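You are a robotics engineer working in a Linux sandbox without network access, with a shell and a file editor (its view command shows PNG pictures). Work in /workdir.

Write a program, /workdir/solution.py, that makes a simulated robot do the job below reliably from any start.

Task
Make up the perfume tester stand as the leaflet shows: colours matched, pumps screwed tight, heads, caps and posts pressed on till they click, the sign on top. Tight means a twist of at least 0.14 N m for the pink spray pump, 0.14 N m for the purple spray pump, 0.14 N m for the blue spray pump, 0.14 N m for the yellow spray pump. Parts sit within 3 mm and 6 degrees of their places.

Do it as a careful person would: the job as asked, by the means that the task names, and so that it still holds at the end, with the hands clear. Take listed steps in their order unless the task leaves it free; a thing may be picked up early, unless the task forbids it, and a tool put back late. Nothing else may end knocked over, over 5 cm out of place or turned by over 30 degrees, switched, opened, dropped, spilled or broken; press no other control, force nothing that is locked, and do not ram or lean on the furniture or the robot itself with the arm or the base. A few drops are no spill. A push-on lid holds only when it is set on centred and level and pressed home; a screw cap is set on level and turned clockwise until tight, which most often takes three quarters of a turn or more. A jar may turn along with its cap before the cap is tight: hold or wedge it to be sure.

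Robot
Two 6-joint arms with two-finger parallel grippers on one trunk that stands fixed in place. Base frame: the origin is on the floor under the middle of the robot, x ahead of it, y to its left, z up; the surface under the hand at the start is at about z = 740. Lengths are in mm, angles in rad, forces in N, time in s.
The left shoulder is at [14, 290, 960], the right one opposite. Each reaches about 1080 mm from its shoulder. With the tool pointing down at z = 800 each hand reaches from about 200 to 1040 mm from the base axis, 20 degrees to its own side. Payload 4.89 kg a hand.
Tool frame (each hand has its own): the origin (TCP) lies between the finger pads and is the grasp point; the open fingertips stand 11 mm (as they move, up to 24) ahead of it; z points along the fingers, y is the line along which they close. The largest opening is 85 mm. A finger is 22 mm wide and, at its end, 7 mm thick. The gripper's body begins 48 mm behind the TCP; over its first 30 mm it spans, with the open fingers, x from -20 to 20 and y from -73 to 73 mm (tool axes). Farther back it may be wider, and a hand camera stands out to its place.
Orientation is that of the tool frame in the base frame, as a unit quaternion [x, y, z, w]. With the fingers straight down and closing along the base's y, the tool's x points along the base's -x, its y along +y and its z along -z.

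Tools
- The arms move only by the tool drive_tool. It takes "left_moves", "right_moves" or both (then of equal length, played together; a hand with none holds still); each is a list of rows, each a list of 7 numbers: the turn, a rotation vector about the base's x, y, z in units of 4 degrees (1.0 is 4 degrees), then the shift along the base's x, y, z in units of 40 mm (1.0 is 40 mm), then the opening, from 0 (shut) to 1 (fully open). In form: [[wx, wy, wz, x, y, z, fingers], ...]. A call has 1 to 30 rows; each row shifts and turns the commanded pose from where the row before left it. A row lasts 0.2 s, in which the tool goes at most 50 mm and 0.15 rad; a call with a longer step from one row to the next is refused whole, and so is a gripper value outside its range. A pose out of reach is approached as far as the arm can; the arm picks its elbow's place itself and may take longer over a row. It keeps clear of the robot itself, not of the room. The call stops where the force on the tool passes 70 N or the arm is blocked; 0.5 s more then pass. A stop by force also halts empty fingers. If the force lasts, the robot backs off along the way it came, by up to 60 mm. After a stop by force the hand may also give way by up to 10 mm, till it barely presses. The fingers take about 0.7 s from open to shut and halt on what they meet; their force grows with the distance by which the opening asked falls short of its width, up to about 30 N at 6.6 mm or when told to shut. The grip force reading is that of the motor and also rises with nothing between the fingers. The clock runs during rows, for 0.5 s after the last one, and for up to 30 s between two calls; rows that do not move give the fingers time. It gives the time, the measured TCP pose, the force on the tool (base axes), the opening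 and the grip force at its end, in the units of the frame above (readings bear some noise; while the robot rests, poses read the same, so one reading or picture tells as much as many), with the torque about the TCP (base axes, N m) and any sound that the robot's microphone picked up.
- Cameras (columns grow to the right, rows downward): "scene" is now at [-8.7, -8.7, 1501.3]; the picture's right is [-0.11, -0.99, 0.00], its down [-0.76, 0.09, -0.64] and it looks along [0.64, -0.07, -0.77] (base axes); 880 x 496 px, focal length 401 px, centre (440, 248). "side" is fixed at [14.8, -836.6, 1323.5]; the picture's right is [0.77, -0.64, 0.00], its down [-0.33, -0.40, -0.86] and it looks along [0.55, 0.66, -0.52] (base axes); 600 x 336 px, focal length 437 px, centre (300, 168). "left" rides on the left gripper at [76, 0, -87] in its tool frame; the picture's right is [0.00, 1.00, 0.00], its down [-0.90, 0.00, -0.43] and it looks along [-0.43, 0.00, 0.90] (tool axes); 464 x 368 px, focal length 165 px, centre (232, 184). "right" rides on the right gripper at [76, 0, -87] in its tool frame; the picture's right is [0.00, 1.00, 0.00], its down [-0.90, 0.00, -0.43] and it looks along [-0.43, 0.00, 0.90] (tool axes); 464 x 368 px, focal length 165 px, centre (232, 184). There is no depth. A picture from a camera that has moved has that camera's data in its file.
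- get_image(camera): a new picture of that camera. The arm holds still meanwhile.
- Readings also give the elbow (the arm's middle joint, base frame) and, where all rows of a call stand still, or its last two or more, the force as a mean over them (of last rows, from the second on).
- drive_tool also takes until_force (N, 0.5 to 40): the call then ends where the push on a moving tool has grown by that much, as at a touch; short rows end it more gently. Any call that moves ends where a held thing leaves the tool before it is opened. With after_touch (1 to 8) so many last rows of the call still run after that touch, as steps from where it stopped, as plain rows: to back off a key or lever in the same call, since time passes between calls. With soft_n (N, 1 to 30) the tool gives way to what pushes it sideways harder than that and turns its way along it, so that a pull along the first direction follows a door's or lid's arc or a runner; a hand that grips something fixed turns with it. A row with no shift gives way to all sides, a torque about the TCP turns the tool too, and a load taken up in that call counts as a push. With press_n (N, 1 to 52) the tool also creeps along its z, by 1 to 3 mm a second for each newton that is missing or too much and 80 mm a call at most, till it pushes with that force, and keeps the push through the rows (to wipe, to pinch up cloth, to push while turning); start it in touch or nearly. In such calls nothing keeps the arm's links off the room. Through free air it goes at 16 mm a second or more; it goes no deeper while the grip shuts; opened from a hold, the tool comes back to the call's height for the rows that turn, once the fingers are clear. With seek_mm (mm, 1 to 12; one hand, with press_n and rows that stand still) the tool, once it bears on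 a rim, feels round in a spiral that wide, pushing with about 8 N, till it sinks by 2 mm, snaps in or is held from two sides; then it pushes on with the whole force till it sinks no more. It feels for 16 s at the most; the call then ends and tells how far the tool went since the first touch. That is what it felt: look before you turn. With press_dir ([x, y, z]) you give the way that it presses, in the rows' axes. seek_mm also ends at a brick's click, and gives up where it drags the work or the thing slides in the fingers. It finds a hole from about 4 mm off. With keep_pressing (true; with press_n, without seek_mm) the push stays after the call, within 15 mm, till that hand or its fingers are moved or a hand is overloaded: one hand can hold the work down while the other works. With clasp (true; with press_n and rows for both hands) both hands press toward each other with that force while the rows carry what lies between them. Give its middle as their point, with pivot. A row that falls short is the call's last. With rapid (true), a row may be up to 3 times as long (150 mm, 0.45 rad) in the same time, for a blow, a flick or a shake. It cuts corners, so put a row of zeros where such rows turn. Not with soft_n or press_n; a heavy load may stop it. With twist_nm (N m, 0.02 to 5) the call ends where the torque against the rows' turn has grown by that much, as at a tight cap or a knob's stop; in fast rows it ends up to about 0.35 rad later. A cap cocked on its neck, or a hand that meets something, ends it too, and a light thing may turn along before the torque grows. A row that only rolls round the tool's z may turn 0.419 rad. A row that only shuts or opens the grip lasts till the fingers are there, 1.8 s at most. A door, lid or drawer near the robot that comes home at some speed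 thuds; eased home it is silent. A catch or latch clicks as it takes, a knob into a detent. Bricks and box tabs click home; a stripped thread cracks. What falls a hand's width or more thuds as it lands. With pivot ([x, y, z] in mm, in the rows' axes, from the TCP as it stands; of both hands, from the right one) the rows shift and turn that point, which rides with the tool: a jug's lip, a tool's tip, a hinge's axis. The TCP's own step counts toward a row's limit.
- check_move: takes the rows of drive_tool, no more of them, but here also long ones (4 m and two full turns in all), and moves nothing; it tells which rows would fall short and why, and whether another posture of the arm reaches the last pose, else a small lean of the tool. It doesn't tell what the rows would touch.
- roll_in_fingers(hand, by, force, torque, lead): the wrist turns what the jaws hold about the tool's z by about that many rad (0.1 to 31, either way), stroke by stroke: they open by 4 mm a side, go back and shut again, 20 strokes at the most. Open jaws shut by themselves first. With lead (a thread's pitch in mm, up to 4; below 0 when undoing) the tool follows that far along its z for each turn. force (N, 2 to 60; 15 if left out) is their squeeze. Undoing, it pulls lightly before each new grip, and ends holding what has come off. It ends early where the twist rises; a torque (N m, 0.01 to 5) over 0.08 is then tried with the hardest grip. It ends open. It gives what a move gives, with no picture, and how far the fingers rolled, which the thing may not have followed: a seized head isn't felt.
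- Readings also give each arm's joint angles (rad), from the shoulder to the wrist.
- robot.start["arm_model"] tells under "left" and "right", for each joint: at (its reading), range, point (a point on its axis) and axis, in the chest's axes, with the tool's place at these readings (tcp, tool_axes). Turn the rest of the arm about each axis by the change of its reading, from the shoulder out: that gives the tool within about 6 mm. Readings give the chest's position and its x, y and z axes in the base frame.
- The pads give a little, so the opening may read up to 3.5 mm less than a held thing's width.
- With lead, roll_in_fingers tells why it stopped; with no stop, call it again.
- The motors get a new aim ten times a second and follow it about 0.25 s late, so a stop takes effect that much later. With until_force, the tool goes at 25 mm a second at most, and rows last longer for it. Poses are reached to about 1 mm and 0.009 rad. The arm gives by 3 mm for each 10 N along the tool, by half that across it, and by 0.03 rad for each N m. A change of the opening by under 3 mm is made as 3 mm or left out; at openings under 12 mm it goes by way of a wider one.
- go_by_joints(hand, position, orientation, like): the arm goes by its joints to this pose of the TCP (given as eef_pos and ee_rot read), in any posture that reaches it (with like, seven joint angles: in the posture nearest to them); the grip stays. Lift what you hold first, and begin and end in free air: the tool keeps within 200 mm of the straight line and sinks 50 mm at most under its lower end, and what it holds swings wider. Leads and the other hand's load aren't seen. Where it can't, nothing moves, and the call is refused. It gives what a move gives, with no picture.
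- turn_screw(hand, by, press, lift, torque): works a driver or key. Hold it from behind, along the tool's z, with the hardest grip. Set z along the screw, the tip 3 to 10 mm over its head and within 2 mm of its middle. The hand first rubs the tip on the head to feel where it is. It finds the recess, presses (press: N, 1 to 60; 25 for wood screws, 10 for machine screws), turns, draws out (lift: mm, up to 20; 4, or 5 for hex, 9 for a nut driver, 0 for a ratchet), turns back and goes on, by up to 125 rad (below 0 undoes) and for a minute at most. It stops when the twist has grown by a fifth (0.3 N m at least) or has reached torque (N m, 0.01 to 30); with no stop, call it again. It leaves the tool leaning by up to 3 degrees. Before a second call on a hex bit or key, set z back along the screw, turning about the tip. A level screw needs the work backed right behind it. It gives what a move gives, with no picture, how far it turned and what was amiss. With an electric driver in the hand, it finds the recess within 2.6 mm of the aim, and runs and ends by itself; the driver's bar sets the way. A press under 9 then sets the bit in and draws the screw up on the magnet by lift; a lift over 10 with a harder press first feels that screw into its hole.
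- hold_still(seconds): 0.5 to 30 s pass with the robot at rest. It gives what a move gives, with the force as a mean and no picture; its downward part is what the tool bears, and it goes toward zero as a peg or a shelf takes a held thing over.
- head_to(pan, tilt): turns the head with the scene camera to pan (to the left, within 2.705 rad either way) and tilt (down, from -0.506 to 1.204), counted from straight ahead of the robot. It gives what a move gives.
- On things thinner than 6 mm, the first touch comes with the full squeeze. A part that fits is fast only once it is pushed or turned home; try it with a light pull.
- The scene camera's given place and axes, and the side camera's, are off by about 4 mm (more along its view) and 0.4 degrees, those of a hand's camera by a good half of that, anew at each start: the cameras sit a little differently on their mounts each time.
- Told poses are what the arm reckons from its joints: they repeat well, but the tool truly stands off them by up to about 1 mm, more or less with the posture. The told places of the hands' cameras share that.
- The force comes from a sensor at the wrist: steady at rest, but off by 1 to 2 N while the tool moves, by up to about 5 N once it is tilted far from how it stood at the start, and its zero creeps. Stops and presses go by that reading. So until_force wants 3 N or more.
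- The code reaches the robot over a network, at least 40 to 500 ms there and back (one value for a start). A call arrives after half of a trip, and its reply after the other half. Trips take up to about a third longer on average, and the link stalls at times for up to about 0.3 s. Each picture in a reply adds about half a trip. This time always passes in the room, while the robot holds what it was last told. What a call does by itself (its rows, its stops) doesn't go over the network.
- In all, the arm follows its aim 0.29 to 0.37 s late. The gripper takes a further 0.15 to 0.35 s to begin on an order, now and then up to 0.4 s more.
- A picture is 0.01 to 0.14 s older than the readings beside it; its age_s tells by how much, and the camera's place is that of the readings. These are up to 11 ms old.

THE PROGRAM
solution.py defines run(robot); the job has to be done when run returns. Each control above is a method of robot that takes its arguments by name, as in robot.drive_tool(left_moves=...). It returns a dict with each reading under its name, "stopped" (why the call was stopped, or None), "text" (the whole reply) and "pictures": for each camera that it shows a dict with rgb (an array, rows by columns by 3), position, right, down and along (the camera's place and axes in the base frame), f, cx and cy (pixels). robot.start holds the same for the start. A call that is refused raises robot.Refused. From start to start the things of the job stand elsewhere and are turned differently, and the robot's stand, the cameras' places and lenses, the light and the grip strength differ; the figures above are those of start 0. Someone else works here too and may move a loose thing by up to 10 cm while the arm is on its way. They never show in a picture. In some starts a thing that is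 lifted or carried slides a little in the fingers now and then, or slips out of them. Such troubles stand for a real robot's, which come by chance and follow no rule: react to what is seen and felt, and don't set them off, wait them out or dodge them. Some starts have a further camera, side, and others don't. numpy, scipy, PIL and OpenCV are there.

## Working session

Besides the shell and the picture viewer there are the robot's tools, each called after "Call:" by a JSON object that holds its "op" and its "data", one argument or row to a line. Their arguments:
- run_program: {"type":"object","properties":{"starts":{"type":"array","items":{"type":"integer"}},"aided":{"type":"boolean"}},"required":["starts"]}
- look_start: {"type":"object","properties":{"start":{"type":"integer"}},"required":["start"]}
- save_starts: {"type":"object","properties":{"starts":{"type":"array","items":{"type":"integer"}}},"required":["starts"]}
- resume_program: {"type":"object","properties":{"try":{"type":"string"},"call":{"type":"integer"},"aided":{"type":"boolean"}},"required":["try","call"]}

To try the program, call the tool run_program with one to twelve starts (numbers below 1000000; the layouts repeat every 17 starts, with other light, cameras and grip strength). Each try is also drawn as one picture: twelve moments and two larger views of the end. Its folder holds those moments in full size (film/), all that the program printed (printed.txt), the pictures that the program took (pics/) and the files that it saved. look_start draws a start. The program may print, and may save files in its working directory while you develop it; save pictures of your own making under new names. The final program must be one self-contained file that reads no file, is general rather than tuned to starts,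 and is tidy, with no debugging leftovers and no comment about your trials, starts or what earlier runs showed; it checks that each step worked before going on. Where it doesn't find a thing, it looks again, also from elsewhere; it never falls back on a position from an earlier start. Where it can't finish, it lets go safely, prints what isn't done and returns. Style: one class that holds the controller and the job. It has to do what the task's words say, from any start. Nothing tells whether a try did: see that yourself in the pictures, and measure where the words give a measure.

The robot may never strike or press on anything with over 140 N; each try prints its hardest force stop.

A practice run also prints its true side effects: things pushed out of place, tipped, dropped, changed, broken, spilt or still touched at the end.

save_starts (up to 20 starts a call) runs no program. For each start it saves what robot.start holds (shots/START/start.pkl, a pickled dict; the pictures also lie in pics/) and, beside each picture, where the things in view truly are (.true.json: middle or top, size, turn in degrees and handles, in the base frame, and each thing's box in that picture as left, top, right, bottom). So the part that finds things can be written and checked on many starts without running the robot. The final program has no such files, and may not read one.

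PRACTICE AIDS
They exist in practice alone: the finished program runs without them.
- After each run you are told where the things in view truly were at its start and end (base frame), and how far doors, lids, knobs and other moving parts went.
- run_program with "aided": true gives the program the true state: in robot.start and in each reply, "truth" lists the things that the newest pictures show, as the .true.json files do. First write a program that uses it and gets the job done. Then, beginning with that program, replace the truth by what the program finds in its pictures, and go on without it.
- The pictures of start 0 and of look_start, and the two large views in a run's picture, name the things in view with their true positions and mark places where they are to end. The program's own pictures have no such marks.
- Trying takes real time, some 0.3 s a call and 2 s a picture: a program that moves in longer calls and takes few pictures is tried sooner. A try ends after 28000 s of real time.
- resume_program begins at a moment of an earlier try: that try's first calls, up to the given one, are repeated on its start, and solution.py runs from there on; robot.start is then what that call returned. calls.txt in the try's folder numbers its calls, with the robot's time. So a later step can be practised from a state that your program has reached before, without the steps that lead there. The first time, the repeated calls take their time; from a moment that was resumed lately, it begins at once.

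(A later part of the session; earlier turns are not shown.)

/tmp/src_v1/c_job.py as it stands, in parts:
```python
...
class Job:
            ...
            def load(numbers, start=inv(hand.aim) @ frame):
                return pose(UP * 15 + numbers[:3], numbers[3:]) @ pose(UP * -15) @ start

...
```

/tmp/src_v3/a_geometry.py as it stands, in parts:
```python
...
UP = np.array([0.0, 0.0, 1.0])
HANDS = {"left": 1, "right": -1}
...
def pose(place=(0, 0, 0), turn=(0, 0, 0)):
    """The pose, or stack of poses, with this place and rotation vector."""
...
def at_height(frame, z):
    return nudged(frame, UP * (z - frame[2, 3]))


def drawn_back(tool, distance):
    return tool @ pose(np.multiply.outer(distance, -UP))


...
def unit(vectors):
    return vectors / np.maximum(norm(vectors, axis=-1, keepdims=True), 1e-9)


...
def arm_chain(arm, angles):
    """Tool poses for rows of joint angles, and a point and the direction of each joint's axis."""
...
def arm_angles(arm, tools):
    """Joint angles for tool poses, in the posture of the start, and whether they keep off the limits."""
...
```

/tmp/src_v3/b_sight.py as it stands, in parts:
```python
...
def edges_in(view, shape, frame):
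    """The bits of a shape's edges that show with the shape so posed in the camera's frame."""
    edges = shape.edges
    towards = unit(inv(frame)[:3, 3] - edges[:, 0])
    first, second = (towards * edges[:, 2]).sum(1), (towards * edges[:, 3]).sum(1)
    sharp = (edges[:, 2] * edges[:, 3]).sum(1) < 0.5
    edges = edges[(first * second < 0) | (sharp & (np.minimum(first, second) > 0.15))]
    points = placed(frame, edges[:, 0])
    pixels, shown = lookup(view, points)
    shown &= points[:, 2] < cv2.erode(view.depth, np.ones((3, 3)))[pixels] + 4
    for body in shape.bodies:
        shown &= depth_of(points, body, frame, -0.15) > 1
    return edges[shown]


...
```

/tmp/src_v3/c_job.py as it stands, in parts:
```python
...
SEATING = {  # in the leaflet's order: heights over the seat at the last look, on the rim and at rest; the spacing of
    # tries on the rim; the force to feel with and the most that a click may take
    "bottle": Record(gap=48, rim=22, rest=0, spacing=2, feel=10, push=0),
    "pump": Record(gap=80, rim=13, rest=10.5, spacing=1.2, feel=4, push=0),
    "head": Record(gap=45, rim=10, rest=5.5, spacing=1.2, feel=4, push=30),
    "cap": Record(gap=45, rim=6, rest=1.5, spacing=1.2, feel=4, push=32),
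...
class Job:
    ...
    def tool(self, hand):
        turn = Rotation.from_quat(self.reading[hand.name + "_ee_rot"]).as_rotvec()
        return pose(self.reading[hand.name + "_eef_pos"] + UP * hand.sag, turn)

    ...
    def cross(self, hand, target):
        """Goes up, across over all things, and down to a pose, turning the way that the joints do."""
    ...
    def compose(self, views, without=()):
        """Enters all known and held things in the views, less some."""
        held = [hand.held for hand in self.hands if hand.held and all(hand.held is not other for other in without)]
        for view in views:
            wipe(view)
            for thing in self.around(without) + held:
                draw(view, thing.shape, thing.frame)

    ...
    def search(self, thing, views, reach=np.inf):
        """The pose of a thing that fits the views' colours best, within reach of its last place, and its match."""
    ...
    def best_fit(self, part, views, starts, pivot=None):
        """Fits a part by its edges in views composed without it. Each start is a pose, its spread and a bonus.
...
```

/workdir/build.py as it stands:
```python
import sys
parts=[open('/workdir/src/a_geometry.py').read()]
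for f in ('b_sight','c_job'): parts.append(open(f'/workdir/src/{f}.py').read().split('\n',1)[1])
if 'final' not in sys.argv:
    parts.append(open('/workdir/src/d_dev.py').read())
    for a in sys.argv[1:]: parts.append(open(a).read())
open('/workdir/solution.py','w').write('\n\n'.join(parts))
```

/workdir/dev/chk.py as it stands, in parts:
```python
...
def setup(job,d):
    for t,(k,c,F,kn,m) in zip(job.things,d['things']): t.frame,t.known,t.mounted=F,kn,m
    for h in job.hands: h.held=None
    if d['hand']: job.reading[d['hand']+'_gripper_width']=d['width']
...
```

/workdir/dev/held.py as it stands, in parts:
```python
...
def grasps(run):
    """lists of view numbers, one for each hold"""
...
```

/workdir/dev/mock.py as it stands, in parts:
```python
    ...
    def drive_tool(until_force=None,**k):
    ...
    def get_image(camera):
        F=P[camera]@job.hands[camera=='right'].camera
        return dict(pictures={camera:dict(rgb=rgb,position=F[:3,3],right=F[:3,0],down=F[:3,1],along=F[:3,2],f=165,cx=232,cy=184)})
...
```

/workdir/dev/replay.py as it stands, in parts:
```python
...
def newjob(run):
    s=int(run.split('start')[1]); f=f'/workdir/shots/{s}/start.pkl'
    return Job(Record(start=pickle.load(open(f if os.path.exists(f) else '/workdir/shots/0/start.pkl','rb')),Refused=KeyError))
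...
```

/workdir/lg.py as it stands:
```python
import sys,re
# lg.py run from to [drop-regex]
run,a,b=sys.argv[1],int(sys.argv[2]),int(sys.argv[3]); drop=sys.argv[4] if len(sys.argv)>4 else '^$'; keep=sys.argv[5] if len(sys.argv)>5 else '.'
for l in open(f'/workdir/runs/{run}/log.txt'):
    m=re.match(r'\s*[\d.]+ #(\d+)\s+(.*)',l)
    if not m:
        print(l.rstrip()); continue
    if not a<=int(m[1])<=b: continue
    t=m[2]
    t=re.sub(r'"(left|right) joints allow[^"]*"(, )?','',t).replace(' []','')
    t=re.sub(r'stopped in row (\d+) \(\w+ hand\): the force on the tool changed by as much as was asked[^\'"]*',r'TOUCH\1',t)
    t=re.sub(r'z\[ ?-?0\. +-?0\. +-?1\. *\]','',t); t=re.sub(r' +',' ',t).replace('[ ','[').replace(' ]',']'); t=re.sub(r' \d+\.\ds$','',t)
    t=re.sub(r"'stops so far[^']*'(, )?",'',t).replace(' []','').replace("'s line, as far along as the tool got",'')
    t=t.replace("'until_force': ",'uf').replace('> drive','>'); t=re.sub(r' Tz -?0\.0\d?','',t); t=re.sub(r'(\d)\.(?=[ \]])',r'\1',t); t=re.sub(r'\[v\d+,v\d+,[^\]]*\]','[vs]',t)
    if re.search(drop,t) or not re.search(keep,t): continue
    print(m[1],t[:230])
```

View /workdir/view/a.png

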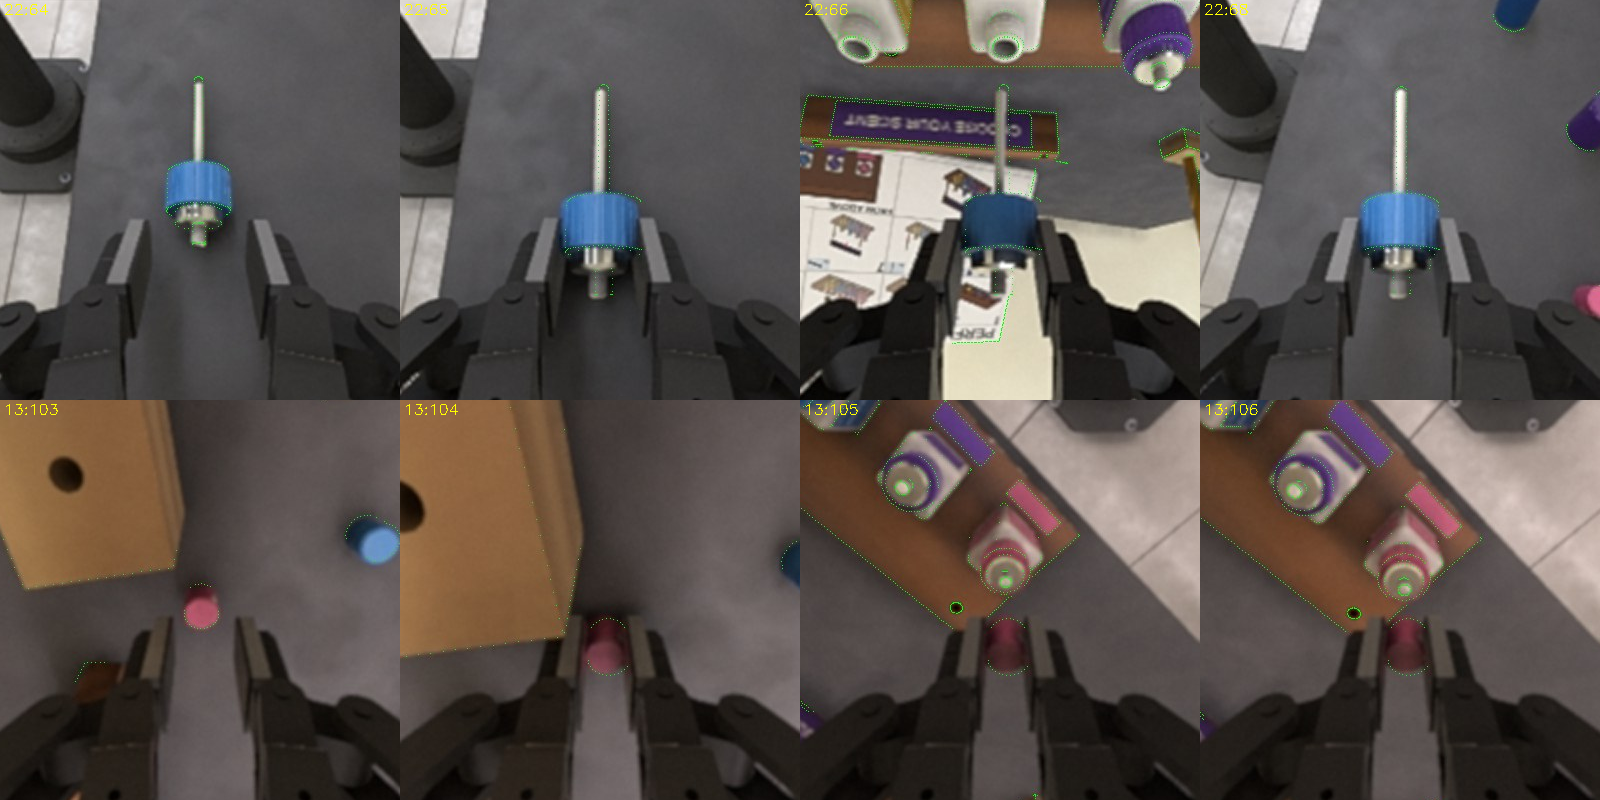

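```bash
cd /workdir && python - <<'E'
import re
p='src/b_sight.py'; s=open(p).read()
old="""    sharp = (edges[:, 2] * edges[:, 3]).sum(1) < 0.5
    edges = edges[(first * second < 0) | (sharp & (np.minimum(first, second) > 0.15))]
"""
new="""    sharp = (edges[:, 2] * edges[:, 3]).sum(1) < 0.5
    edges = edges[np.where(sharp, np.maximum(first, second) > 0.15, first * second < 0)]
"""
assert old in s; s=s.replace(old,new)
s=s.replace('''    """The bits of a shape's edges that show with the shape so posed in the camera's frame."""
''','''    """The bits of a shape's edges that show with the shape so posed in the camera's frame.

    A flat face that is seen nearly edge-on can't be told from its shadow, so its far edges are left out.
    """
''')
open(p,'w').write(s)
E
cat > dev/t12.py <<'E'
import sys; sys.path[:0]=['/workdir/dev']
from chk import *
def go(run):
    job=newjob(run); out=[]
    for g in grasps(run):
        d=raw(run,g[0]); setup(job,d); h=next(h for h in job.hands if h.name==d['hand']); h.sag=0; h.twist=inv(d['told'])@d['frame']; v=mk(job,d)
        part=job.things[d['held']]; h.held=part; part.frame=d['tool']@d['load']
        pivot=v.tool@pose(UP*15); level=unit(np.cross(pivot[:3,1],UP)); pivot[:3,:3]=np.transpose([level,pivot[:3,1],np.cross(level,pivot[:3,1])])
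        job.compose([v],[part]); r=[]
        for sy in (.3,.6,1.):
            f=job.best_fit(part,[v],[(part.frame,(1,sy,.4,.003,.003,.003),0)],pivot)
            r+=[f.support,(inv(v.tool)@f.frame)[1,3]]
        out.append((d['hand'],part.kind,*r))
    return run,out
if __name__=='__main__':
    import multiprocessing as mp
    with mp.Pool(2) as p: R=p.map(go,[r[5:] for r in sorted(glob.glob('runs/015*'))])
    for run,out in R:
        for h in HANDS:
            a=[o for o in out if o[0]==h]
            if a: print(run[9:],h[0],' '.join(f"{o[1][0]}{o[7]:+.1f}" for o in a))
    for k in SEATING:
        a=np.array([o[2:] for _,out in R for o in out if o[1]==k]); print(k,[np.percentile(a[:,i],[0,5,25,50]).round(2) for i in (0,2,4)])
E
OMP_NUM_THREADS=1 python dev/t12.py
```

```text
13 l b-0.1 b-0.2 b-0.4 b-0.4 b-0.5 b-0.4 p-0.1 p+0.1 s-0.4
13 r p-0.7 p-0.7 p-0.7 p-0.7 p-0.8 p-1.2 h-0.1 h-1.1 h-0.9 h-0.7 c-0.9 c-0.8 c-0.7 c-0.9
17 l b+0.2 b-0.1 b-0.1 p-0.1 p+0.1 s-0.2
17 r b+0.6 p+0.7 p+0.5 p+0.6 p+0.8 h+1.0 h+0.5 h+0.8 h+0.6 c+0.4 c+0.6 c+0.5 c+0.5
18 l b+0.7 b+0.6 b+0.6 b+0.7 p+0.5 p+0.5 s+0.9
18 r p+0.7 p+0.8 p+0.9 p+0.8 h+1.1 h+0.3 h+0.4 h+0.8 c+0.9 c+0.8 c+0.7 c+0.7
19 l b-0.6 b-0.5 b-0.5 b-0.5 p-0.6 p-0.8 p-0.8 p-0.7 p-0.7 p-0.2 p-0.5 p-0.6 p-0.3
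19 r p-0.9 p-1.0 h-0.8 h-1.0 h-0.4 h-1.1 c-1.0 c-1.0 c-0.9 c-0.9 s-1.1
20 l b-0.7 b-0.7 b-0.7 b-0.3 p-0.4 p-0.3 p-0.3
20 r p+0.8 p+0.9 p+0.7 h+0.8 h+0.9 h+1.3 h+0.6
21 l b-0.4 b-0.4 b-0.4 b-0.3 p-0.2 p-0.4 s-0.6
21 r p-0.2 p+0.1 p+0.1 p-0.1 h+0.3 h+0.1 h+0.3 h+0.0 c+0.0 c+0.3 c+0.1 c+0.1
22 l b-0.5 b-0.5 b-0.5 b-0.6 p-0.7 p-0.3 s-0.6
22 r p-1.4 p-1.3 p-1.3 p-1.4 p-1.4 h-1.2 h-0.1 h-1.2 h-1.4 c-1.3 c-1.5 c-1.4 c-1.3
23 l b+0.9 p-0.0
23 r b+0.7 b+0.7 b+0.9 p+0.4 p+0.7 p+0.5 p+0.4 p+0.4 h+0.5 h+0.4 h+1.0 h+1.1 c+0.6 c+0.6 c+0.8 c+0.6 p+0.1 s+0.9
24 l b+0.7 b+0.8 b+0.8 b+0.5 p+0.4 p+0.9 s+0.9
24 r p+0.4 p+0.4 p+0.4 p+0.3 p+0.4 p+0.3 h+0.4 h+0.4 h+1.0 h+0.5 c+0.4 c+0.5 c+0.3 c+0.4
26 l b+0.5 b+0.3 b+0.4 b+0.5 p+0.4 p+0.6 p+0.7
26 r p-0.3 p-0.4 p-0.4 p-0.5 p-0.4 h-0.3 h-0.3 h-0.3 h-0.7 c-0.4 c-0.4 c-0.4 c-0.4 s-0.1
31 l b+0.6 b+0.6 b+0.6 p+0.3 p+0.5 s-0.0
31 r b+0.3 p+0.2 p+0.1 p-0.0 p+0.2 h+0.1 h+0.3 h-0.2 h-0.1 c+0.1 c+0.2 c+0.3 c+0.2
33 l b-0.0 b+0.1 b+0.1 b+0.0 b+0.1 p+0.2
33 r p-0.8 p-0.9 p-0.7 s-0.7 c-0.5
bottle [array([0.59, 0.64, 0.67, 0.74]), array([0.6 , 0.66, 0.73, 0.76]), array([0.66, 0.68, 0.74, 0.76])]
pump [array([0.24, 0.52, 0.68, 0.75]), array([0.62, 0.67, 0.72, 0.78]), array([0.65, 0.67, 0.72, 0.78])]
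head [array([0.13, 0.3 , 0.39, 0.62]), array([0.13, 0.31, 0.52, 0.72]), array([0.11, 0.39, 0.64, 0.74])]
cap [array([0.22, 0.35, 0.73, 0.84]), array([0.71, 0.77, 0.83, 0.88]), array([0.73, 0.77, 0.83, 0.9 ])]
post [array([0.56, 0.62, 0.71, 0.75]), array([0.62, 0.63, 0.71, 0.77]), array([0.62, 0.63, 0.71, 0.79])]
sign [array([0.77, 0.79, 0.82, 0.84]), array([0.77, 0.79, 0.83, 0.84]), array([0.77, 0.79, 0.82, 0.84])]
```

```bash
cd /workdir && n=$(grep -n "isn't on its seat" runs/015_start20/log.txt | head -1 | sed 's/.*#\([0-9]*\).*/\1/'); echo $n; python lg.py 015_start20 $((n-30)) $((n+22)) 'search|measure the stand' | cut -c1-190
```

```text
378
348 > r 4 [638.8, -48.1, 919.5] F [-0.1, 1.4, -0.4] w 25.3 0.0
349 look 92
349 below purple pump sup 0.54
349 sight_seat purple head [0.24 0.73 0]
349 best_fit purple head [v92] sup 0.72 col 0.00 d[0.32 -0.25 0.64] r[0 -0 -0]
349 inspect purple head h 0.64
349 advance blue head plan(blue head right cost=3.2 w=15.8 lean=-0 at=[832.39 -359.05 767.28]y-19.3)
349 fetch plan(blue head right cost=3.2 w=15.8 lean=-0 at=[832.39 -359.05 767.28]y-19.3)
350 > r 22 [832.8, -360.7, 867.7] F [0.4, 0.8, 0.5] w 25.3 0.0
351 look 93
351 best_fit blue head [v93] sup 0.74 col 0.82 d[-0.85 -0.65 -0] r[-0 -0 -0.02]
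351 sight blue head right -> True
352 > r 3 {uf5} [832.4, -360.4, 857.8] F [0.1, 0.5, 0.0] w 25.3 0.0
353 > r 14 {uf5} [832.0, -360.3, 798.2] F [0.0, 0.5, 0.3] w 25.3 0.0
354 look 94
354 best_fit blue head [v94] sup 0.86 col 0.88 d[-0.61 0.06 -0] r[-0 -0 -0.03]
354 sight blue head right -> True
355 > r 3 {uf5} [830.9, -360.4, 792.8] F [0.5, 0.8, 0.5] w 25.3 0.0
356 > r 6 {uf5} [831.2, -360.3, 772.8] F [0.2, 0.5, 0.7] w 25.3 0.1
357 > r 4 {uf5} [831.2, -359.2, 767.7] F [0.1, 0.8, -0.4] w 25.3 0.0
358 > r 2 [831.2, -359.2, 767.8] F [0.0, 0.8, 0.0] w 15.6 42.2
359 look 95
359 best_fit blue head [v95] sup 0.57 col 0.70 d[0.76 -0.05 0.07] r[0 -0 -0]
360 > r 3 [831.5, -359.2, 797.8] F [-0.1, 0.8, -0.3] w 15.6 41.6
360 insert right [637.22 -117.99 848]y105.1
361 > r 21 [637.3, -118.3, 930.4] F [0.2, 0.7, 0.2] w 15.6 41.9
362 look 96
362 best_fit blue head [v96] sup 0.71 col 0.27 d[-0.06 -0.05 -0.1] r[0 -0 0]
362 below blue pump sup 0.67
362 sight_seat blue head [-0.11 0.64 0]
363 > r 2 [637.4, -117.3, 920.8] F [0.5, 0.8, 0.7] w 15.6 41.4
364 look 97
364 best_fit blue head [v97] sup 0.64 col 0.27 d[-0.11 0.15 -0.73] r[0.03 0 -0]
364 below blue pump sup 0.69
364 sight_seat blue head [0.02 0.52 0]
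365 > r 2 {uf4} [637.1, -118.1, 916.6] F [0.3, 1.2, 0.5] w 15.6 41.4
366 > r 8 {uf4} [638.3, -118.1, 889.4] F [-0.2, 0.7, 0.5] w 15.6 41.9
367 > r 11 {uf4} [638.4, -118.2, 881.8] F [-0.4, 1.0, 1.3] w 15.6 41.9 ["TOUCH11"]
367 lower right [636.8 -117.74 848]y105.1 -> 5.39
368 > r 3 [638.4, -118.2, 881.8] F [-1.5, 0.3, 7.4] w 15.6 42.2
369 > r 3 [638.7, -118.2, 881.8] F [-2.8, -0.4, 13.9] w 15.6 41.7
370 > r 3 [639.2, -118.2, 881.6] F [-3.5, -0.9, 20.0] w 15.6 42.3
371 > r 3 [639.0, -118.0, 881.0] F [-4.1, -1.4, 23.3] w 15.6 41.9
372 > r 3 [639.0, -118.1, 880.1] F [-4.0, -1.6, 29.1] w 15.6 41.2
373 > r 3 [639.1, -118.2, 878.0] F [-5.3, -2.3, 31.2] w 15.2 41.9
374 > r 1 [639.2, -118.2, 878.0] F [-0.3, 0.6, 1.3] w 15.2 41.5
374 push right 6.39 30 -> False
374 release right
375 > r 2 [639.1, -118.2, 878.0] F [-0.3, 0.6, 0.6] w 23.9 0.0
376 > r 4 [638.1, -118.0, 923.3] F [0.1, 0.4, -0.5] w 23.9 0.0
376 press blue head
376 from_above blue head 16.10 0
377 > r 5 [637.1, -118.3, 938.9] F [0.5, 0.4, -0.3] w 0.0 33.8
378 look 98
378 below blue pump sup 0.51
378 sight_seat blue head [0.24 0.61 0]
378 best_fit blue head [v98] sup 0.27 col 0.09 d[0.22 -0.18 5.42] r[-0 -0 0]
378 lose blue head
378 !! from_above RuntimeError("it isn't on its seat")
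378 !! press RuntimeError("it isn't on its seat")
378 !! advance RuntimeError("it isn't on its seat")
378 recover 
378 release right
379 > r 2 [637.2, -118.3, 938.9] F [0.5, 0.5, -0.2] w 10.1 0.1
380 > r 4 [636.7, -118.2, 983.4] F [0.0, 0.6, -0.7] w 10.1 0.1
380 advance blue head None
380 locate blue head
381 > r 30 [698.1, -57.9, 960.1] F [-0.7, 0.7, -0.2] w 10.1 0.0
382 > r 3 [699.7, -55.0, 959.1] F [-1.1, 0.3, 0.3] w 10.1 0.0
383 look 99
384 > r 15 [573.0, -55.4, 960.0] F [0.2, 0.8, -0.4] w 10.1 0.1
385 look 100
386 > r 15 [572.5, -182.6, 959.7] F [0.0, 1.2, 0.3] w 10.1 0.1
387 look 101
388 > r 15 [700.3, -182.6, 959.7] F [-0.7, 0.8, 0.1] w 10.1 0.1
389 look 102
389 best_fit blue head [vs] sup 0.48 col 0.49 d[0.67 0.2 6.72] r[0 0 0]
389 on_seat blue head [vs] -> False
389 park right
390 > r 25 [330.1, -600.5, 1080.9] F [0.0, 1.1, -0.1] w 10.1 0.0
391 > l 10 [500.2, 399.8, 989.9] F [2.0, 0.6, -0.3] w 44.8 0.1
392 look 103
393 > l 8 [679.9, 400.0, 990.4] F [1.5, -0.5, -0.2] w 44.8 0.0
394 look 104
395 > l 8 [859.2, 399.9, 990.1] F [1.3, -0.4, -0.7] w 44.8 0.0
396 look 105
397 > l 12 [679.4, 79.8, 990.1] F [0.7, -0.4, -0.6] w 44.8 0.2
398 look 106
399 > l 8 [499.9, 79.8, 990.1] F [1.8, 0.0, 0.6] w 44.8 0.0
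400 look 107
400 park left
```

```bash
cd /workdir && sed -n 372,382p runs/015_start20/calls.txt | cut -c1-200; cat > solution.py <<'E'
import numpy as np
def run(robot):
    print(list(robot.start.keys()))
    def go(dz,n,**k):
        r=robot.drive_tool(right_moves=[[0,0,0,0,0,dz/40/n,0]]*n,**k)
        print(r['right_eef_pos'],r['right_ft_force'],r['stopped'],[l for l in r['text'].split('\n') if 'heard' in l]); return r
    print(robot.start['right_eef_pos'])
    robot.get_image(camera='right')
    go(-35,7,until_force=5); go(-22,18,until_force=5)
    for i in range(10):
        r=go(-3,3)
        if r['right_ft_force'][2]>50 or 'snap' in r['text']: break
    go(45,5); robot.get_image(camera='right')
E
```

```text
372 1081.6 s drive_tool
373 1082.9 s drive_tool
374 1083.9 s drive_tool
375 1085.4 s drive_tool
376 1087.0 s drive_tool
377 1089.5 s drive_tool
378 1089.6 s get_image
379 1091.4 s drive_tool
380 1092.9 s drive_tool
381 1099.9 s drive_tool
382 1101.2 s drive_tool
```

Call:
{"op": "resume_program", "data": {
  "try": "015_start20",
  "call": 378,
  "aided": true
}}

```text
start 20: the program ran to its end; ended at 1104 s after 10 calls; force stops 0; side effects: none; picture: runs/016_start20/film.png
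truly, at the start (base frame, mm): tester stand middle [661.0, -84.0, 755.0], turned -90.0 degrees; pink perfume bottle middle [949.0, 255.0, 782.0], turned 93.0 degrees; purple perfume bottle middle [578.0, 305.0, 782.0], turned 80.0 degrees; blue perfume bottle middle [550.0, 126.0, 782.0], turned -92.0 degrees; yellow perfume bottle middle [795.0, 360.0, 782.0], turned 123.0 degrees; scent sign middle [847.0, -46.0, 765.0], turned -112.0 degrees; pink spray pump middle [788.0, -580.0, 755.0], turned -69.0 degrees; pink spray head middle [571.0, -491.0, 748.0], turned 90.0 degrees; pink dust cap middle [534.0, -11.0, 756.0], turned -152.0 degrees; purple spray pump middle [699.0, -463.0, 755.0], turned -152.0 degrees; purple spray head middle [594.0, -607.0, 748.0], turned -178.0 degrees; purple dust cap middle [855.0, -429.0, 756.0], turned -174.0 degrees; blue spray pump middle [530.0, -195.0, 755.0], turned -133.0 degrees; blue spray head middle [831.0, -361.0, 748.0], turned 42.0 degrees; blue dust cap middle [697.0, -377.0, 756.0], turned -54.0 degrees; yellow spray pump middle [625.0, -285.0, 755.0], turned -54.0 degrees
truly, at the end (base frame, mm): tester stand middle [661.0, -84.0, 755.0], turned -90.0 degrees; pink perfume bottle middle [637.0, 22.0, 790.0], turned 1.0 degrees; purple perfume bottle middle [638.0, -48.0, 790.0], turned 90.0 degrees; blue perfume bottle middle [637.0, -118.0, 790.0], turned -90.0 degrees; yellow perfume bottle middle [637.0, -189.0, 790.0], turned 0.0 degrees; scent sign middle [847.0, -46.0, 765.0], turned -112.0 degrees; pink spray pump middle [637.0, 22.0, 809.0], turned 163.0 degrees; pink spray head middle [637.0, 22.0, 856.0], turned -14.0 degrees; pink dust cap middle [534.0, -11.0, 756.0], turned -152.0 degrees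; purple spray pump middle [638.0, -48.0, 809.0], turned 164.0 degrees; purple spray head middle [638.0, -48.0, 856.0], turned -53.0 degrees; purple dust cap middle [855.0, -429.0, 756.0], turned -174.0 degrees; blue spray pump middle [637.0, -118.0, 809.0], turned 161.0 degrees; blue spray head middle [637.0, -118.0, 856.0], turned 173.0 degrees; blue dust cap middle [697.0, -377.0, 756.0], turned -54.0 degrees; yellow spray pump middle [637.0, -189.0, 809.0], turned -163.0 degrees
['stopped', 'text', 'time_s', 'left_eef_pos', 'left_ee_rot', 'left_ft_force', 'left_wrist_torque', 'left_gripper_width', 'left_finger_force', 'left_joint angles', 'left_elbow', 'right_eef_pos', 'right_ee_rot', 'right_ft_force', 'right_wrist_torque', 'right_gripper_width', 'right_finger_force', 'right_joint angles', 'right_elbow', 'chest position', 'chest axes', 'head pan, tilt', 'taken', 'truth', 'pictures', 'arm_model']
[637.1, -118.2, 938.8]
[637.3, -118.1, 903.2] [-0.3, 0.9, 0.1] None []
[637.2, -117.7, 894.0] [0.3, 1.2, 0.9] stopped in row 12 (right hand): the force on the tool changed by as much as was asked; the commanded pose now lies on the row's line, as far along as the tool got []
[637.1, -118.4, 893.5] [-1.0, 2.0, 5.8] None []
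[637.2, -118.1, 892.8] [-2.1, 1.1, 11.2] None []
[637.0, -117.8, 891.7] [-2.8, 1.0, 14.7] None []
[636.7, -118.0, 891.0] [-3.6, 1.3, 20.1] None []
[636.6, -117.9, 888.0] [-4.0, 2.3, 19.4] None ['heard: snap']
[636.9, -118.6, 924.1] [-0.1, 1.0, -0.1] None []
```

```bash
cd /workdir && diff -r src /tmp/src_v3 | grep -v pycache | head -30; python build.py; cat dev/simplan.py; cat dev/mock.py | head -70; cat dev/gaps.py
```

```text
diff -r src/b_sight.py /tmp/src_v3/b_sight.py
165,168c165
<     """The bits of a shape's edges that show with the shape so posed in the camera's frame.
< 
<     A flat face that is seen nearly edge-on can't be told from its shadow, so its far edges are left out.
<     """
---
>     """The bits of a shape's edges that show with the shape so posed in the camera's frame."""
173c170
<     edges = edges[np.where(sharp, np.maximum(first, second) > 0.15, first * second < 0)]
---
>     edges = edges[(first * second < 0) | (sharp & (np.minimum(first, second) > 0.15))]
import sys; sys.path[:0]=['/workdir/dev']
from replay import *
def state(s):
    job=newjob(f'start{s}'); d=pickle.load(open(f'/workdir/dev/state{s}.pkl','rb'))
    for t,(k,c,F,kn) in zip(job.things,d['things']): t.frame,t.known=F,kn
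    job.pockets=d['pockets']
    return job
def lean(p): T=p.hold.tool; return round(np.degrees(np.arctan2(-T[0,2],-T[2,2])))
def sim(s):
    job=state(s); out={}; t0=time.process_time()
    for t in job.undone():
        if not t.known: t.done=True; out.setdefault('unk',[]).append(t.name)
    job.travel=lambda h,T:None; job.look=lambda h:None; job.measure_load=lambda *a,**k:True; job.drive=lambda *a,**k:False
    while parts:=job.due():
        job.daring=min(p.tries for p in parts)/2
        part,plan=job.choose(parts); o=out.setdefault(part.kind[:2],[]); part.tries+=1
        if not plan: o.append(f'NONE({part.name}{part.frame[:2,3].round()})'); part.done=True; continue
        h=plan.hand; h.held=plan.part; h.load=inv(plan.hold.tool); h.origin=plan.grasp@h.load; plan.part.known=False; h.opening=0
        for k in job.hands: k.parked=k is not h
        job.reading[h.name+'_gripper_width']=plan.hold.width-.9
        seat=job.goal_for(h,job.seat_of(part)) if plan.direct else None
        tag='' if seat is not None else 'R' if plan.part is part else f'M({plan.part.name})'
        o.append(f"{tag}{h.name[0]}{plan.cost:.0f}/{lean(plan)}"+('T' if plan.hold.width<5 else '')+(f'~{np.degrees(np.arcsin(plan.grasp[2,1])):.0f}' if abs(plan.grasp[2,1])>.1 else ''))
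        if seat is None: job.set_down(h); o[-1]+='' if norm(plan.part.frame-h.origin)>1 else 'BACK'
        else: h.held=None; part.frame,part.mounted,part.known,part.done=job.seat_of(part),True,True,True
    return s,' | '.join(k+': '+' '.join(o) for k,o in out.items()),f'{time.process_time()-t0:.0f}s'
if __name__=='__main__':
    import multiprocessing as mp
    with mp.Pool(2) as p:
        for r in p.imap(sim,[int(a) for a in sys.argv[1:]] or range(13)): print(*r,flush=True)
import sys; sys.path[:0]=['/workdir/dev']
from simplan import *
import traceback, io, contextlib
def test(seed):
    rng=np.random.default_rng(seed); s=seed%13; job=state(s); job.get_bearings=lambda shift:None
    d=raw('010_start1',30); rgb=cv2.imdecode(d['png'],1); R=dict(job.reading); R.update(text='',stopped=None)
    P={h.name:job.tool(h) for h in job.hands}; bad=[.03,.15,.3][seed%3]
    def reading(h,**k):
        R[h+'_eef_pos']=P[h][:3,3].copy(); R[h+'_ee_rot']=Rotation.from_matrix(P[h][:3,:3]).as_quat(); return {**R,**k}
    def drive_tool(until_force=None,**k):
        (key,rows),=k.items(); h=key[:-6]; assert 0<len(rows)<=30; hand=job.hands[h=='right']; stop=None
        for r in rows:
            assert norm(r[3:6])*40<=50 and np.radians(norm(r[:3])*4)<=.15 and 0<=r[6]<=1,r
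            P[h]=nudged(P[h],np.array(r[3:6])*40,np.radians(np.array(r[:3])*4))
            if until_force and rng.random()<bad/12: stop='as was asked'; break
        w=R[h+'_gripper_width']
        R[h+'_gripper_width']=r[6]*85 if r[6] else (0 if rng.random()<bad/10 else w if hand.held else 28.5 if w==42 else max(w-9,0))
        return reading(h,stopped=stop,text='snap'*(rng.random()<.3))
    def get_image(camera):
        F=P[camera]@job.hands[camera=='right'].camera
        return dict(pictures={camera:dict(rgb=rgb,position=F[:3,3],right=F[:3,0],down=F[:3,1],along=F[:3,2],f=165,cx=232,cy=184)})
    job.robot=Record(drive_tool=drive_tool,get_image=get_image,Refused=KeyError,roll_in_fingers=lambda hand,**k:reading(hand,stopped='torque asked' if rng.random()<.5 else None))
    fb=c_job.__dict__.setdefault('_fb',c_job.fit_body); mt=c_job.__dict__.setdefault('_mt',c_job.matcher); st=Record(ok=True)
    lk=job.look
    def look(h=None): st.ok=rng.random()>bad/2; return lk(h)
    job.look=look
    def fit(v,t,sp,p):
        if rng.random()<.02: fb(v,t,sp,p)
        return np.eye(4),(.8 if st.ok else rng.uniform(0,.5))*bool(t)
    def match(v,shape,drawn=False):
        def f(F):
            return rng.uniform(.4,.8,len(F)) if st.ok else rng.uniform(-.7,.2,len(F)),np.ones(len(F))*.5
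        if rng.random()<.02: mt(v,shape,drawn)(np.eye(4)[None])
        return f
    c_job.fit_body,c_job.matcher=fit,match; c_job.climb=lambda m,sh,F,c,st_:(F[0],m(F)[0][0])
    out=io.StringIO()
    try:
        with contextlib.redirect_stdout(out): job.run()
    except Exception: return seed,traceback.format_exc()[-900:]
    L=out.getvalue().strip().split('\n'); return seed,len(L),sorted({l.split(': ')[-1] for l in L[:-1]}),L[-1][:60]
if __name__=='__main__':
    import multiprocessing as mp
    with mp.Pool(2) as p:
        for r in p.imap_unordered(test,range(int(sys.argv[1]),int(sys.argv[2]))): print(*r,flush=True)
import sys; sys.path[:0]=['/workdir/dev']
from simplan import *
P={}
for s in range(17):
    job=state(s); row=[]
    for t in job.things[1:]:
        if t.frame is None or t.kind=='post' or t.frame[2,3]>790: continue
        tree=cKDTree(placed(t.frame,t.shape.skin)[:,:2])
        g=min((tree.query(placed(o.frame,o.shape.skin)[:,:2])[0].min(),o.kind) for o in job.things[1:] if o is not t and o.frame is not None and o.kind!='post' and o.frame[2,3]<790)
        P.setdefault(t.kind,[]).append((*placed(t.frame,t.shape.middle)[0,:2],g[0]))
        if g[0]<32: row.append(f'{t.kind}-{g[1]} {g[0]:.0f}')
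    print(s,'leaflet',job.things[0].frame[:2,3].round(),'rack',job.thing('rack').frame[:2,3].round(),round(np.degrees(np.arctan2(*job.thing('rack').frame[1::-1,0]))),row)
for k,a in P.items():
    a=np.array(a); print(k,'x',np.percentile(a[:,0],[0,5,95,100]).round(),'y',np.percentile(a[:,1],[0,5,95,100]).round(),'r',np.percentile(np.hypot(a[:,0],a[:,1]),[0,100]).round(),'rsh',np.percentile(np.hypot(a[:,0],abs(a[:,1])-290),[0,95,100]).round(),'gap',np.percentile(a[:,2],[0,10,50]).round())
```

```bash
cd /workdir && python - <<'E'
import re,glob
# touch heights in press
for f in sorted(glob.glob('runs/01[3-5]*/log.txt')):
    L=open(f).read().split('\n')
    for i,l in enumerate(L):
        m=re.search(r'#\d+ +press (\w+) (\w+)$',l)
        if not m: continue
        top={'head':864.1,'cap':870.7,'post':908.6,'sign':935.3,'bottle':833}[m[2]]; h=None; zs=[]
        for k in L[i+1:i+40]:
            if q:=re.search(r'inspect .* h (-?[\d.]+)',k): h=h or q[1]
            if q:=re.search(r'> drive \w \d+ (.*?)\[[-\d.]+, [-\d.]+, ([\d.]+)\] F \[[-\d.]+, [-\d.]+, ([-\d.]+)\]',k):
                if 'stopped in' in k or zs: zs.append((round(float(q[2])-24-top,1),float(q[3]),'snap' in k))
            if ' push ' in k or '!!' in k: break
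        if zs: print(f[5:-8],m[2],'seen',h,'touch',zs[0][0],'max',max(z[1] for z in zs),'end',zs[-1][:2],any(z[2] for z in zs))
E
grep -h "calibrate" runs/015*/log.txt | grep -o "sag [-0-9.]*" | tr '\n' ' '
```

```text
015_start18 head seen 0.22 touch 2.7 max 21.5 end (0.0, 0.9) True
015_start23 head seen 1.72 touch 2.9 max 26.1 end (-0.3, 1.4) True
015_start24 head seen -0.11 touch 2.8 max 25.6 end (0.1, 1.6) True
015_start26 head seen 1.01 touch 2.4 max 21.8 end (-0.5, 2.6) True
015_start31 post seen -0.77 touch 1.7 max 29.9 end (0.5, 2.4) True
sag 0.91 sag 0.32 sag 0.34 sag 0.01 sag -0.22 sag -0.15 sag 0.18 sag -0.10 sag -0.26 sag -0.23 sag 0.46 sag -0.26 sag 1.31 sag 0.77 sag -0.41 sag -0.15 sag 0.14 sag 0.89 sag 0.77 sag 1.63 sag 0.32 sag 0.26 sag -0.10 sag 0.42 
```

```bash
cd /workdir && for r in 015_start23 015_start13; do n=$(grep -n "doesn't get there" runs/$r/log.txt | head -1 | cut -d: -f1); sed -n "$((n-6)),$((n+8))p" runs/$r/log.txt | cut -c1-520; echo; done; grep -c "doesn't get there" runs/01*/log.txt | grep -v ":0"
```

```text
1690.2 #616   > drive r 2  [881.3, -4.0, 790.6] F [-0.7, 0.1, 0.5] Tz -0.01 w 18.0 31.7 ["right joints allow a turn about the tool's z of: [4.363, -1.571]"]
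1692.2 #617   look 141
1692.2 #617   best_fit the sign [v141] sup 0.85 col 0.43 d[-0.17 -1.47 -0.37] r[-0.07 -0.03  0.02]
1692.2 #618   > drive r 3  [881.1, -3.3, 820.9] F [-0.5, 0.2, -1.5] Tz -0.02 w 18.0 31.8 ["right joints allow a turn about the tool's z of: [4.363, -1.571]"]
1694.6 #618  insert right [ 752.3  -154.33  885.3 ]z[-0.  0.  1.]y-78.3
1694.6 #619   > drive r 29  [879.8, -4.2, 944.2] F [0.1, 0.3, -0.7] Tz 0.0 w 18.0 32.0 ['right hand out of reach, approached as far as the arm can: row 3 (row 3: joint 3 at its end (1 is at the shoulder); short by 12.0 mm and 0.0 rad)', "right joints allow a turn about the tool's z of: [4.363, -1.571]"]
1696.9 #619  !! insert RuntimeError("the arm doesn't get there")
1696.9 #619 !! advance RuntimeError("the arm doesn't get there")
1696.9 #619 recover 
1696.9 #620  > drive r 3  [879.7, -4.1, 943.3] F [-0.4, 0.3, -1.2] Tz -0.02 w 18.0 32.5 ["right joints allow a turn about the tool's z of: [4.363, -1.571]"]
1698.6 #620 advance the sign None
1698.6 #620  insert right [ 752.3  -154.33  885.3 ]z[-0.  0.  1.]y-78.3
1698.6 #621   > drive r 26  [744.7, -123.7, 989.8] F [-0.5, -0.2, -1.8] Tz -0.01 w 18.0 31.8 ["right joints allow a turn about the tool's z of: [1.222, -4.712]"]
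1705.0 #622   look 142
1705.0 #622   best_fit the sign [v142] sup 0.71 col 0.21 d[-0.03  0.07 -0.19] r[0.05 0.01 0.08]

 715.8 #265   best_fit blue pump [v80] sup 0.62 col 0.37 d[ 0.04 -0.21  0.  ] r[0.01 0.   0.  ]
 715.8 #265   measure the stand [v80] [1.50,1.50,0,0,0,0.01] -> 0.74 d[0.4  0.51 0.  ] r[ 0.   -0.   -0.01] [ 435.43 -109.65  740.  ]z[-0.  0.  1.]y-90.6 0.0s
 715.8 #265   below blue bottle sup 0.79
 715.8 #265   sight_seat blue pump [ 0.28 -1.27  0.  ]
 715.8 #266    > drive r 2 {'until_force': 4} [397.6, -141.0, 916.1] F [0.6, 1.4, 0.8] Tz -0.12 w 28.8 40.9 ["right joints allow a turn about the tool's z of: [2.443, -3.491]"]
 717.3 #267    > drive r 16 {'until_force': 4} [397.7, -141.3, 885.2] F [0.6, 1.4, 0.7] Tz -0.16 w 28.8 40.5 ["right hand out of reach, approached as far as the arm can: row 9 (row 9: the arm would meet the robot's body; short by 4.0 mm and 0.0 rad)", "right joints allow a turn about the tool's z of: [0.0, -3.491]"]
 719.7 #267   !! lower RuntimeError("the arm doesn't get there")
 719.7 #267  !! insert RuntimeError("the arm doesn't get there")
 719.7 #267 !! advance RuntimeError("the arm doesn't get there")
 719.7 #267 recover 
 719.7 #268  > drive r 3  [397.6, -141.3, 885.2] F [0.6, 1.6, 1.0] Tz -0.18 w 28.8 40.9 ["right joints allow a turn about the tool's z of: [0.0, -3.491]"]
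 721.0 #268 advance blue pump None
 721.0 #268  insert right [ 411.03 -144.37  820.  ]z[-0.  0.  1.]y-15.6
 721.0 #269   > drive r 6  [397.4, -139.1, 930.4] F [0.5, 1.5, 0.8] Tz -0.13 w 28.8 41.1 ["right joints allow a turn about the tool's z of: [2.443, -3.491]"]
 723.1 #270   look 81

runs/015_start13/log.txt:6
runs/015_start23/log.txt:2
```

```bash
cd /workdir && cat > dev/t13.py <<'E'
import sys; sys.path[:0]=['/workdir/dev']
from chk import *
job=newjob('start13'); print(job.hands[1].arm.limits)
def wr(hand,tools):
    angles,ok=arm_angles(hand.arm,tools); j=arm_chain(hand.arm,angles)[1]
    return np.stack([drawn_back(tools,242)[:,:3,3],j[:,4],j[:,3],.75*j[:,3]+.25*j[:,2]],1),angles,ok
d=raw('015_start13',80); T=at_height(d['tool'],885); print(wr(job.hands[1],T[None]))
d=raw('015_start23',141); print(wr(job.hands[1],np.array([at_height(d['tool'],z) for z in (820,900,930,944,960,1000)]))[1:])
rows=[]
for f in glob.glob('runs/01[45]*/v/*.pkl'):
    d=pickle.load(open(f,'rb'))
    if d['hand'] and drawn_back(d['tool'],242)[0,3]<330:
        w=wr(job.hands[d['hand']=='right'],d['tool'][None])[0][0]; i=np.hypot(*w[:,:2].T).argmin()
        rows.append((round(np.hypot(*w[i,:2])),f[9:],i,w[i].round()))
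for r in sorted(rows,key=lambda r:r[0])[:25]: print(r)
E
OMP_NUM_THREADS=1 python dev/t13.py
```

```text
[[-2.97  2.97]
 [-1.66  1.95]
 [ 0.03  2.86]
 [-1.15  4.76]
 [-2.97  2.97]
 [-3.05  3.05]]
(array([[[ 172.04,  -78.69,  947.23],
        [ 137.3 , -119.9 ,  863.01],
        [ 234.54, -201.63,  862.96],
        [ 238.98, -196.36,  960.72]]]), array([[0.87, 0.81, 2.4 , 4.21, 2.64, 0.51]]), array([ True]))
(array([[ 0.26,  1.24,  0.46,  1.73,  1.31, -1.42],
       [ 0.26,  1.22,  0.28,  1.55,  1.31, -1.42],
       [ 0.26,  1.27,  0.11,  1.42,  1.31, -1.42],
       [ 0.26,  1.32,  0.03,  1.33,  1.31, -1.43],
       [ 0.25,  1.34,  0.03,  1.27,  1.31, -1.45],
       [ 0.25,  1.29,  0.03,  1.16,  1.29, -1.53]]), array([ True, False, False, False, False, False]))
(181, 'start13/v/079.pkl', np.int64(1), array([ 135., -120.,  910.]))
(181, 'start13/v/081.pkl', np.int64(1), array([ 137., -118.,  908.]))
(182, 'start13/v/082.pkl', np.int64(1), array([ 137., -120.,  902.]))
(182, 'start13/v/080.pkl', np.int64(1), array([ 137., -120.,  900.]))
(186, 'start13/v/065.pkl', np.int64(1), array([ 141., -122.,  983.]))
(187, 'start13/v/072.pkl', np.int64(1), array([ 174.,  -69., 1058.]))
(187, 'start13/v/066.pkl', np.int64(1), array([ 142., -122.,  972.]))
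(188, 'start13/v/073.pkl', np.int64(1), array([ 175.,  -69., 1048.]))
(200, 'start9/v/101.pkl', np.int64(1), array([200.,  13., 978.]))
(201, 'start9/v/083.pkl', np.int64(1), array([201.,  13., 978.]))
(201, 'start9/v/102.pkl', np.int64(1), array([200.,  12., 968.]))
(201, 'start9/v/100.pkl', np.int64(1), array([201.,  12., 968.]))
(202, 'start9/v/099.pkl', np.int64(1), array([201.,  12., 977.]))
(202, 'start9/v/084.pkl', np.int64(1), array([201.,  12., 970.]))
(214, 'start26/v/058.pkl', np.int64(1), array([201., -74., 968.]))
(214, 'start26/v/057.pkl', np.int64(1), array([201., -74., 978.]))
(214, 'start9/v/058.pkl', np.int64(1), array([201., -74., 969.]))
(214, 'start9/v/057.pkl', np.int64(1), array([201., -73., 978.]))
(226, 'start9/v/091.pkl', np.int64(1), array([ 225.,   16., 1049.]))
(227, 'start9/v/078.pkl', np.int64(1), array([ 227.,   17., 1040.]))
(227, 'start9/v/075.pkl', np.int64(1), array([ 226.,   14., 1049.]))
(227, 'start9/v/077.pkl', np.int64(1), array([ 227.,   18., 1049.]))
(227, 'start9/v/092.pkl', np.int64(1), array([ 226.,   16., 1039.]))
(227, 'start9/v/085.pkl', np.int64(1), array([219.,  57., 974.]))
(228, 'start9/v/076.pkl', np.int64(1), array([ 227.,   15., 1040.]))
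```

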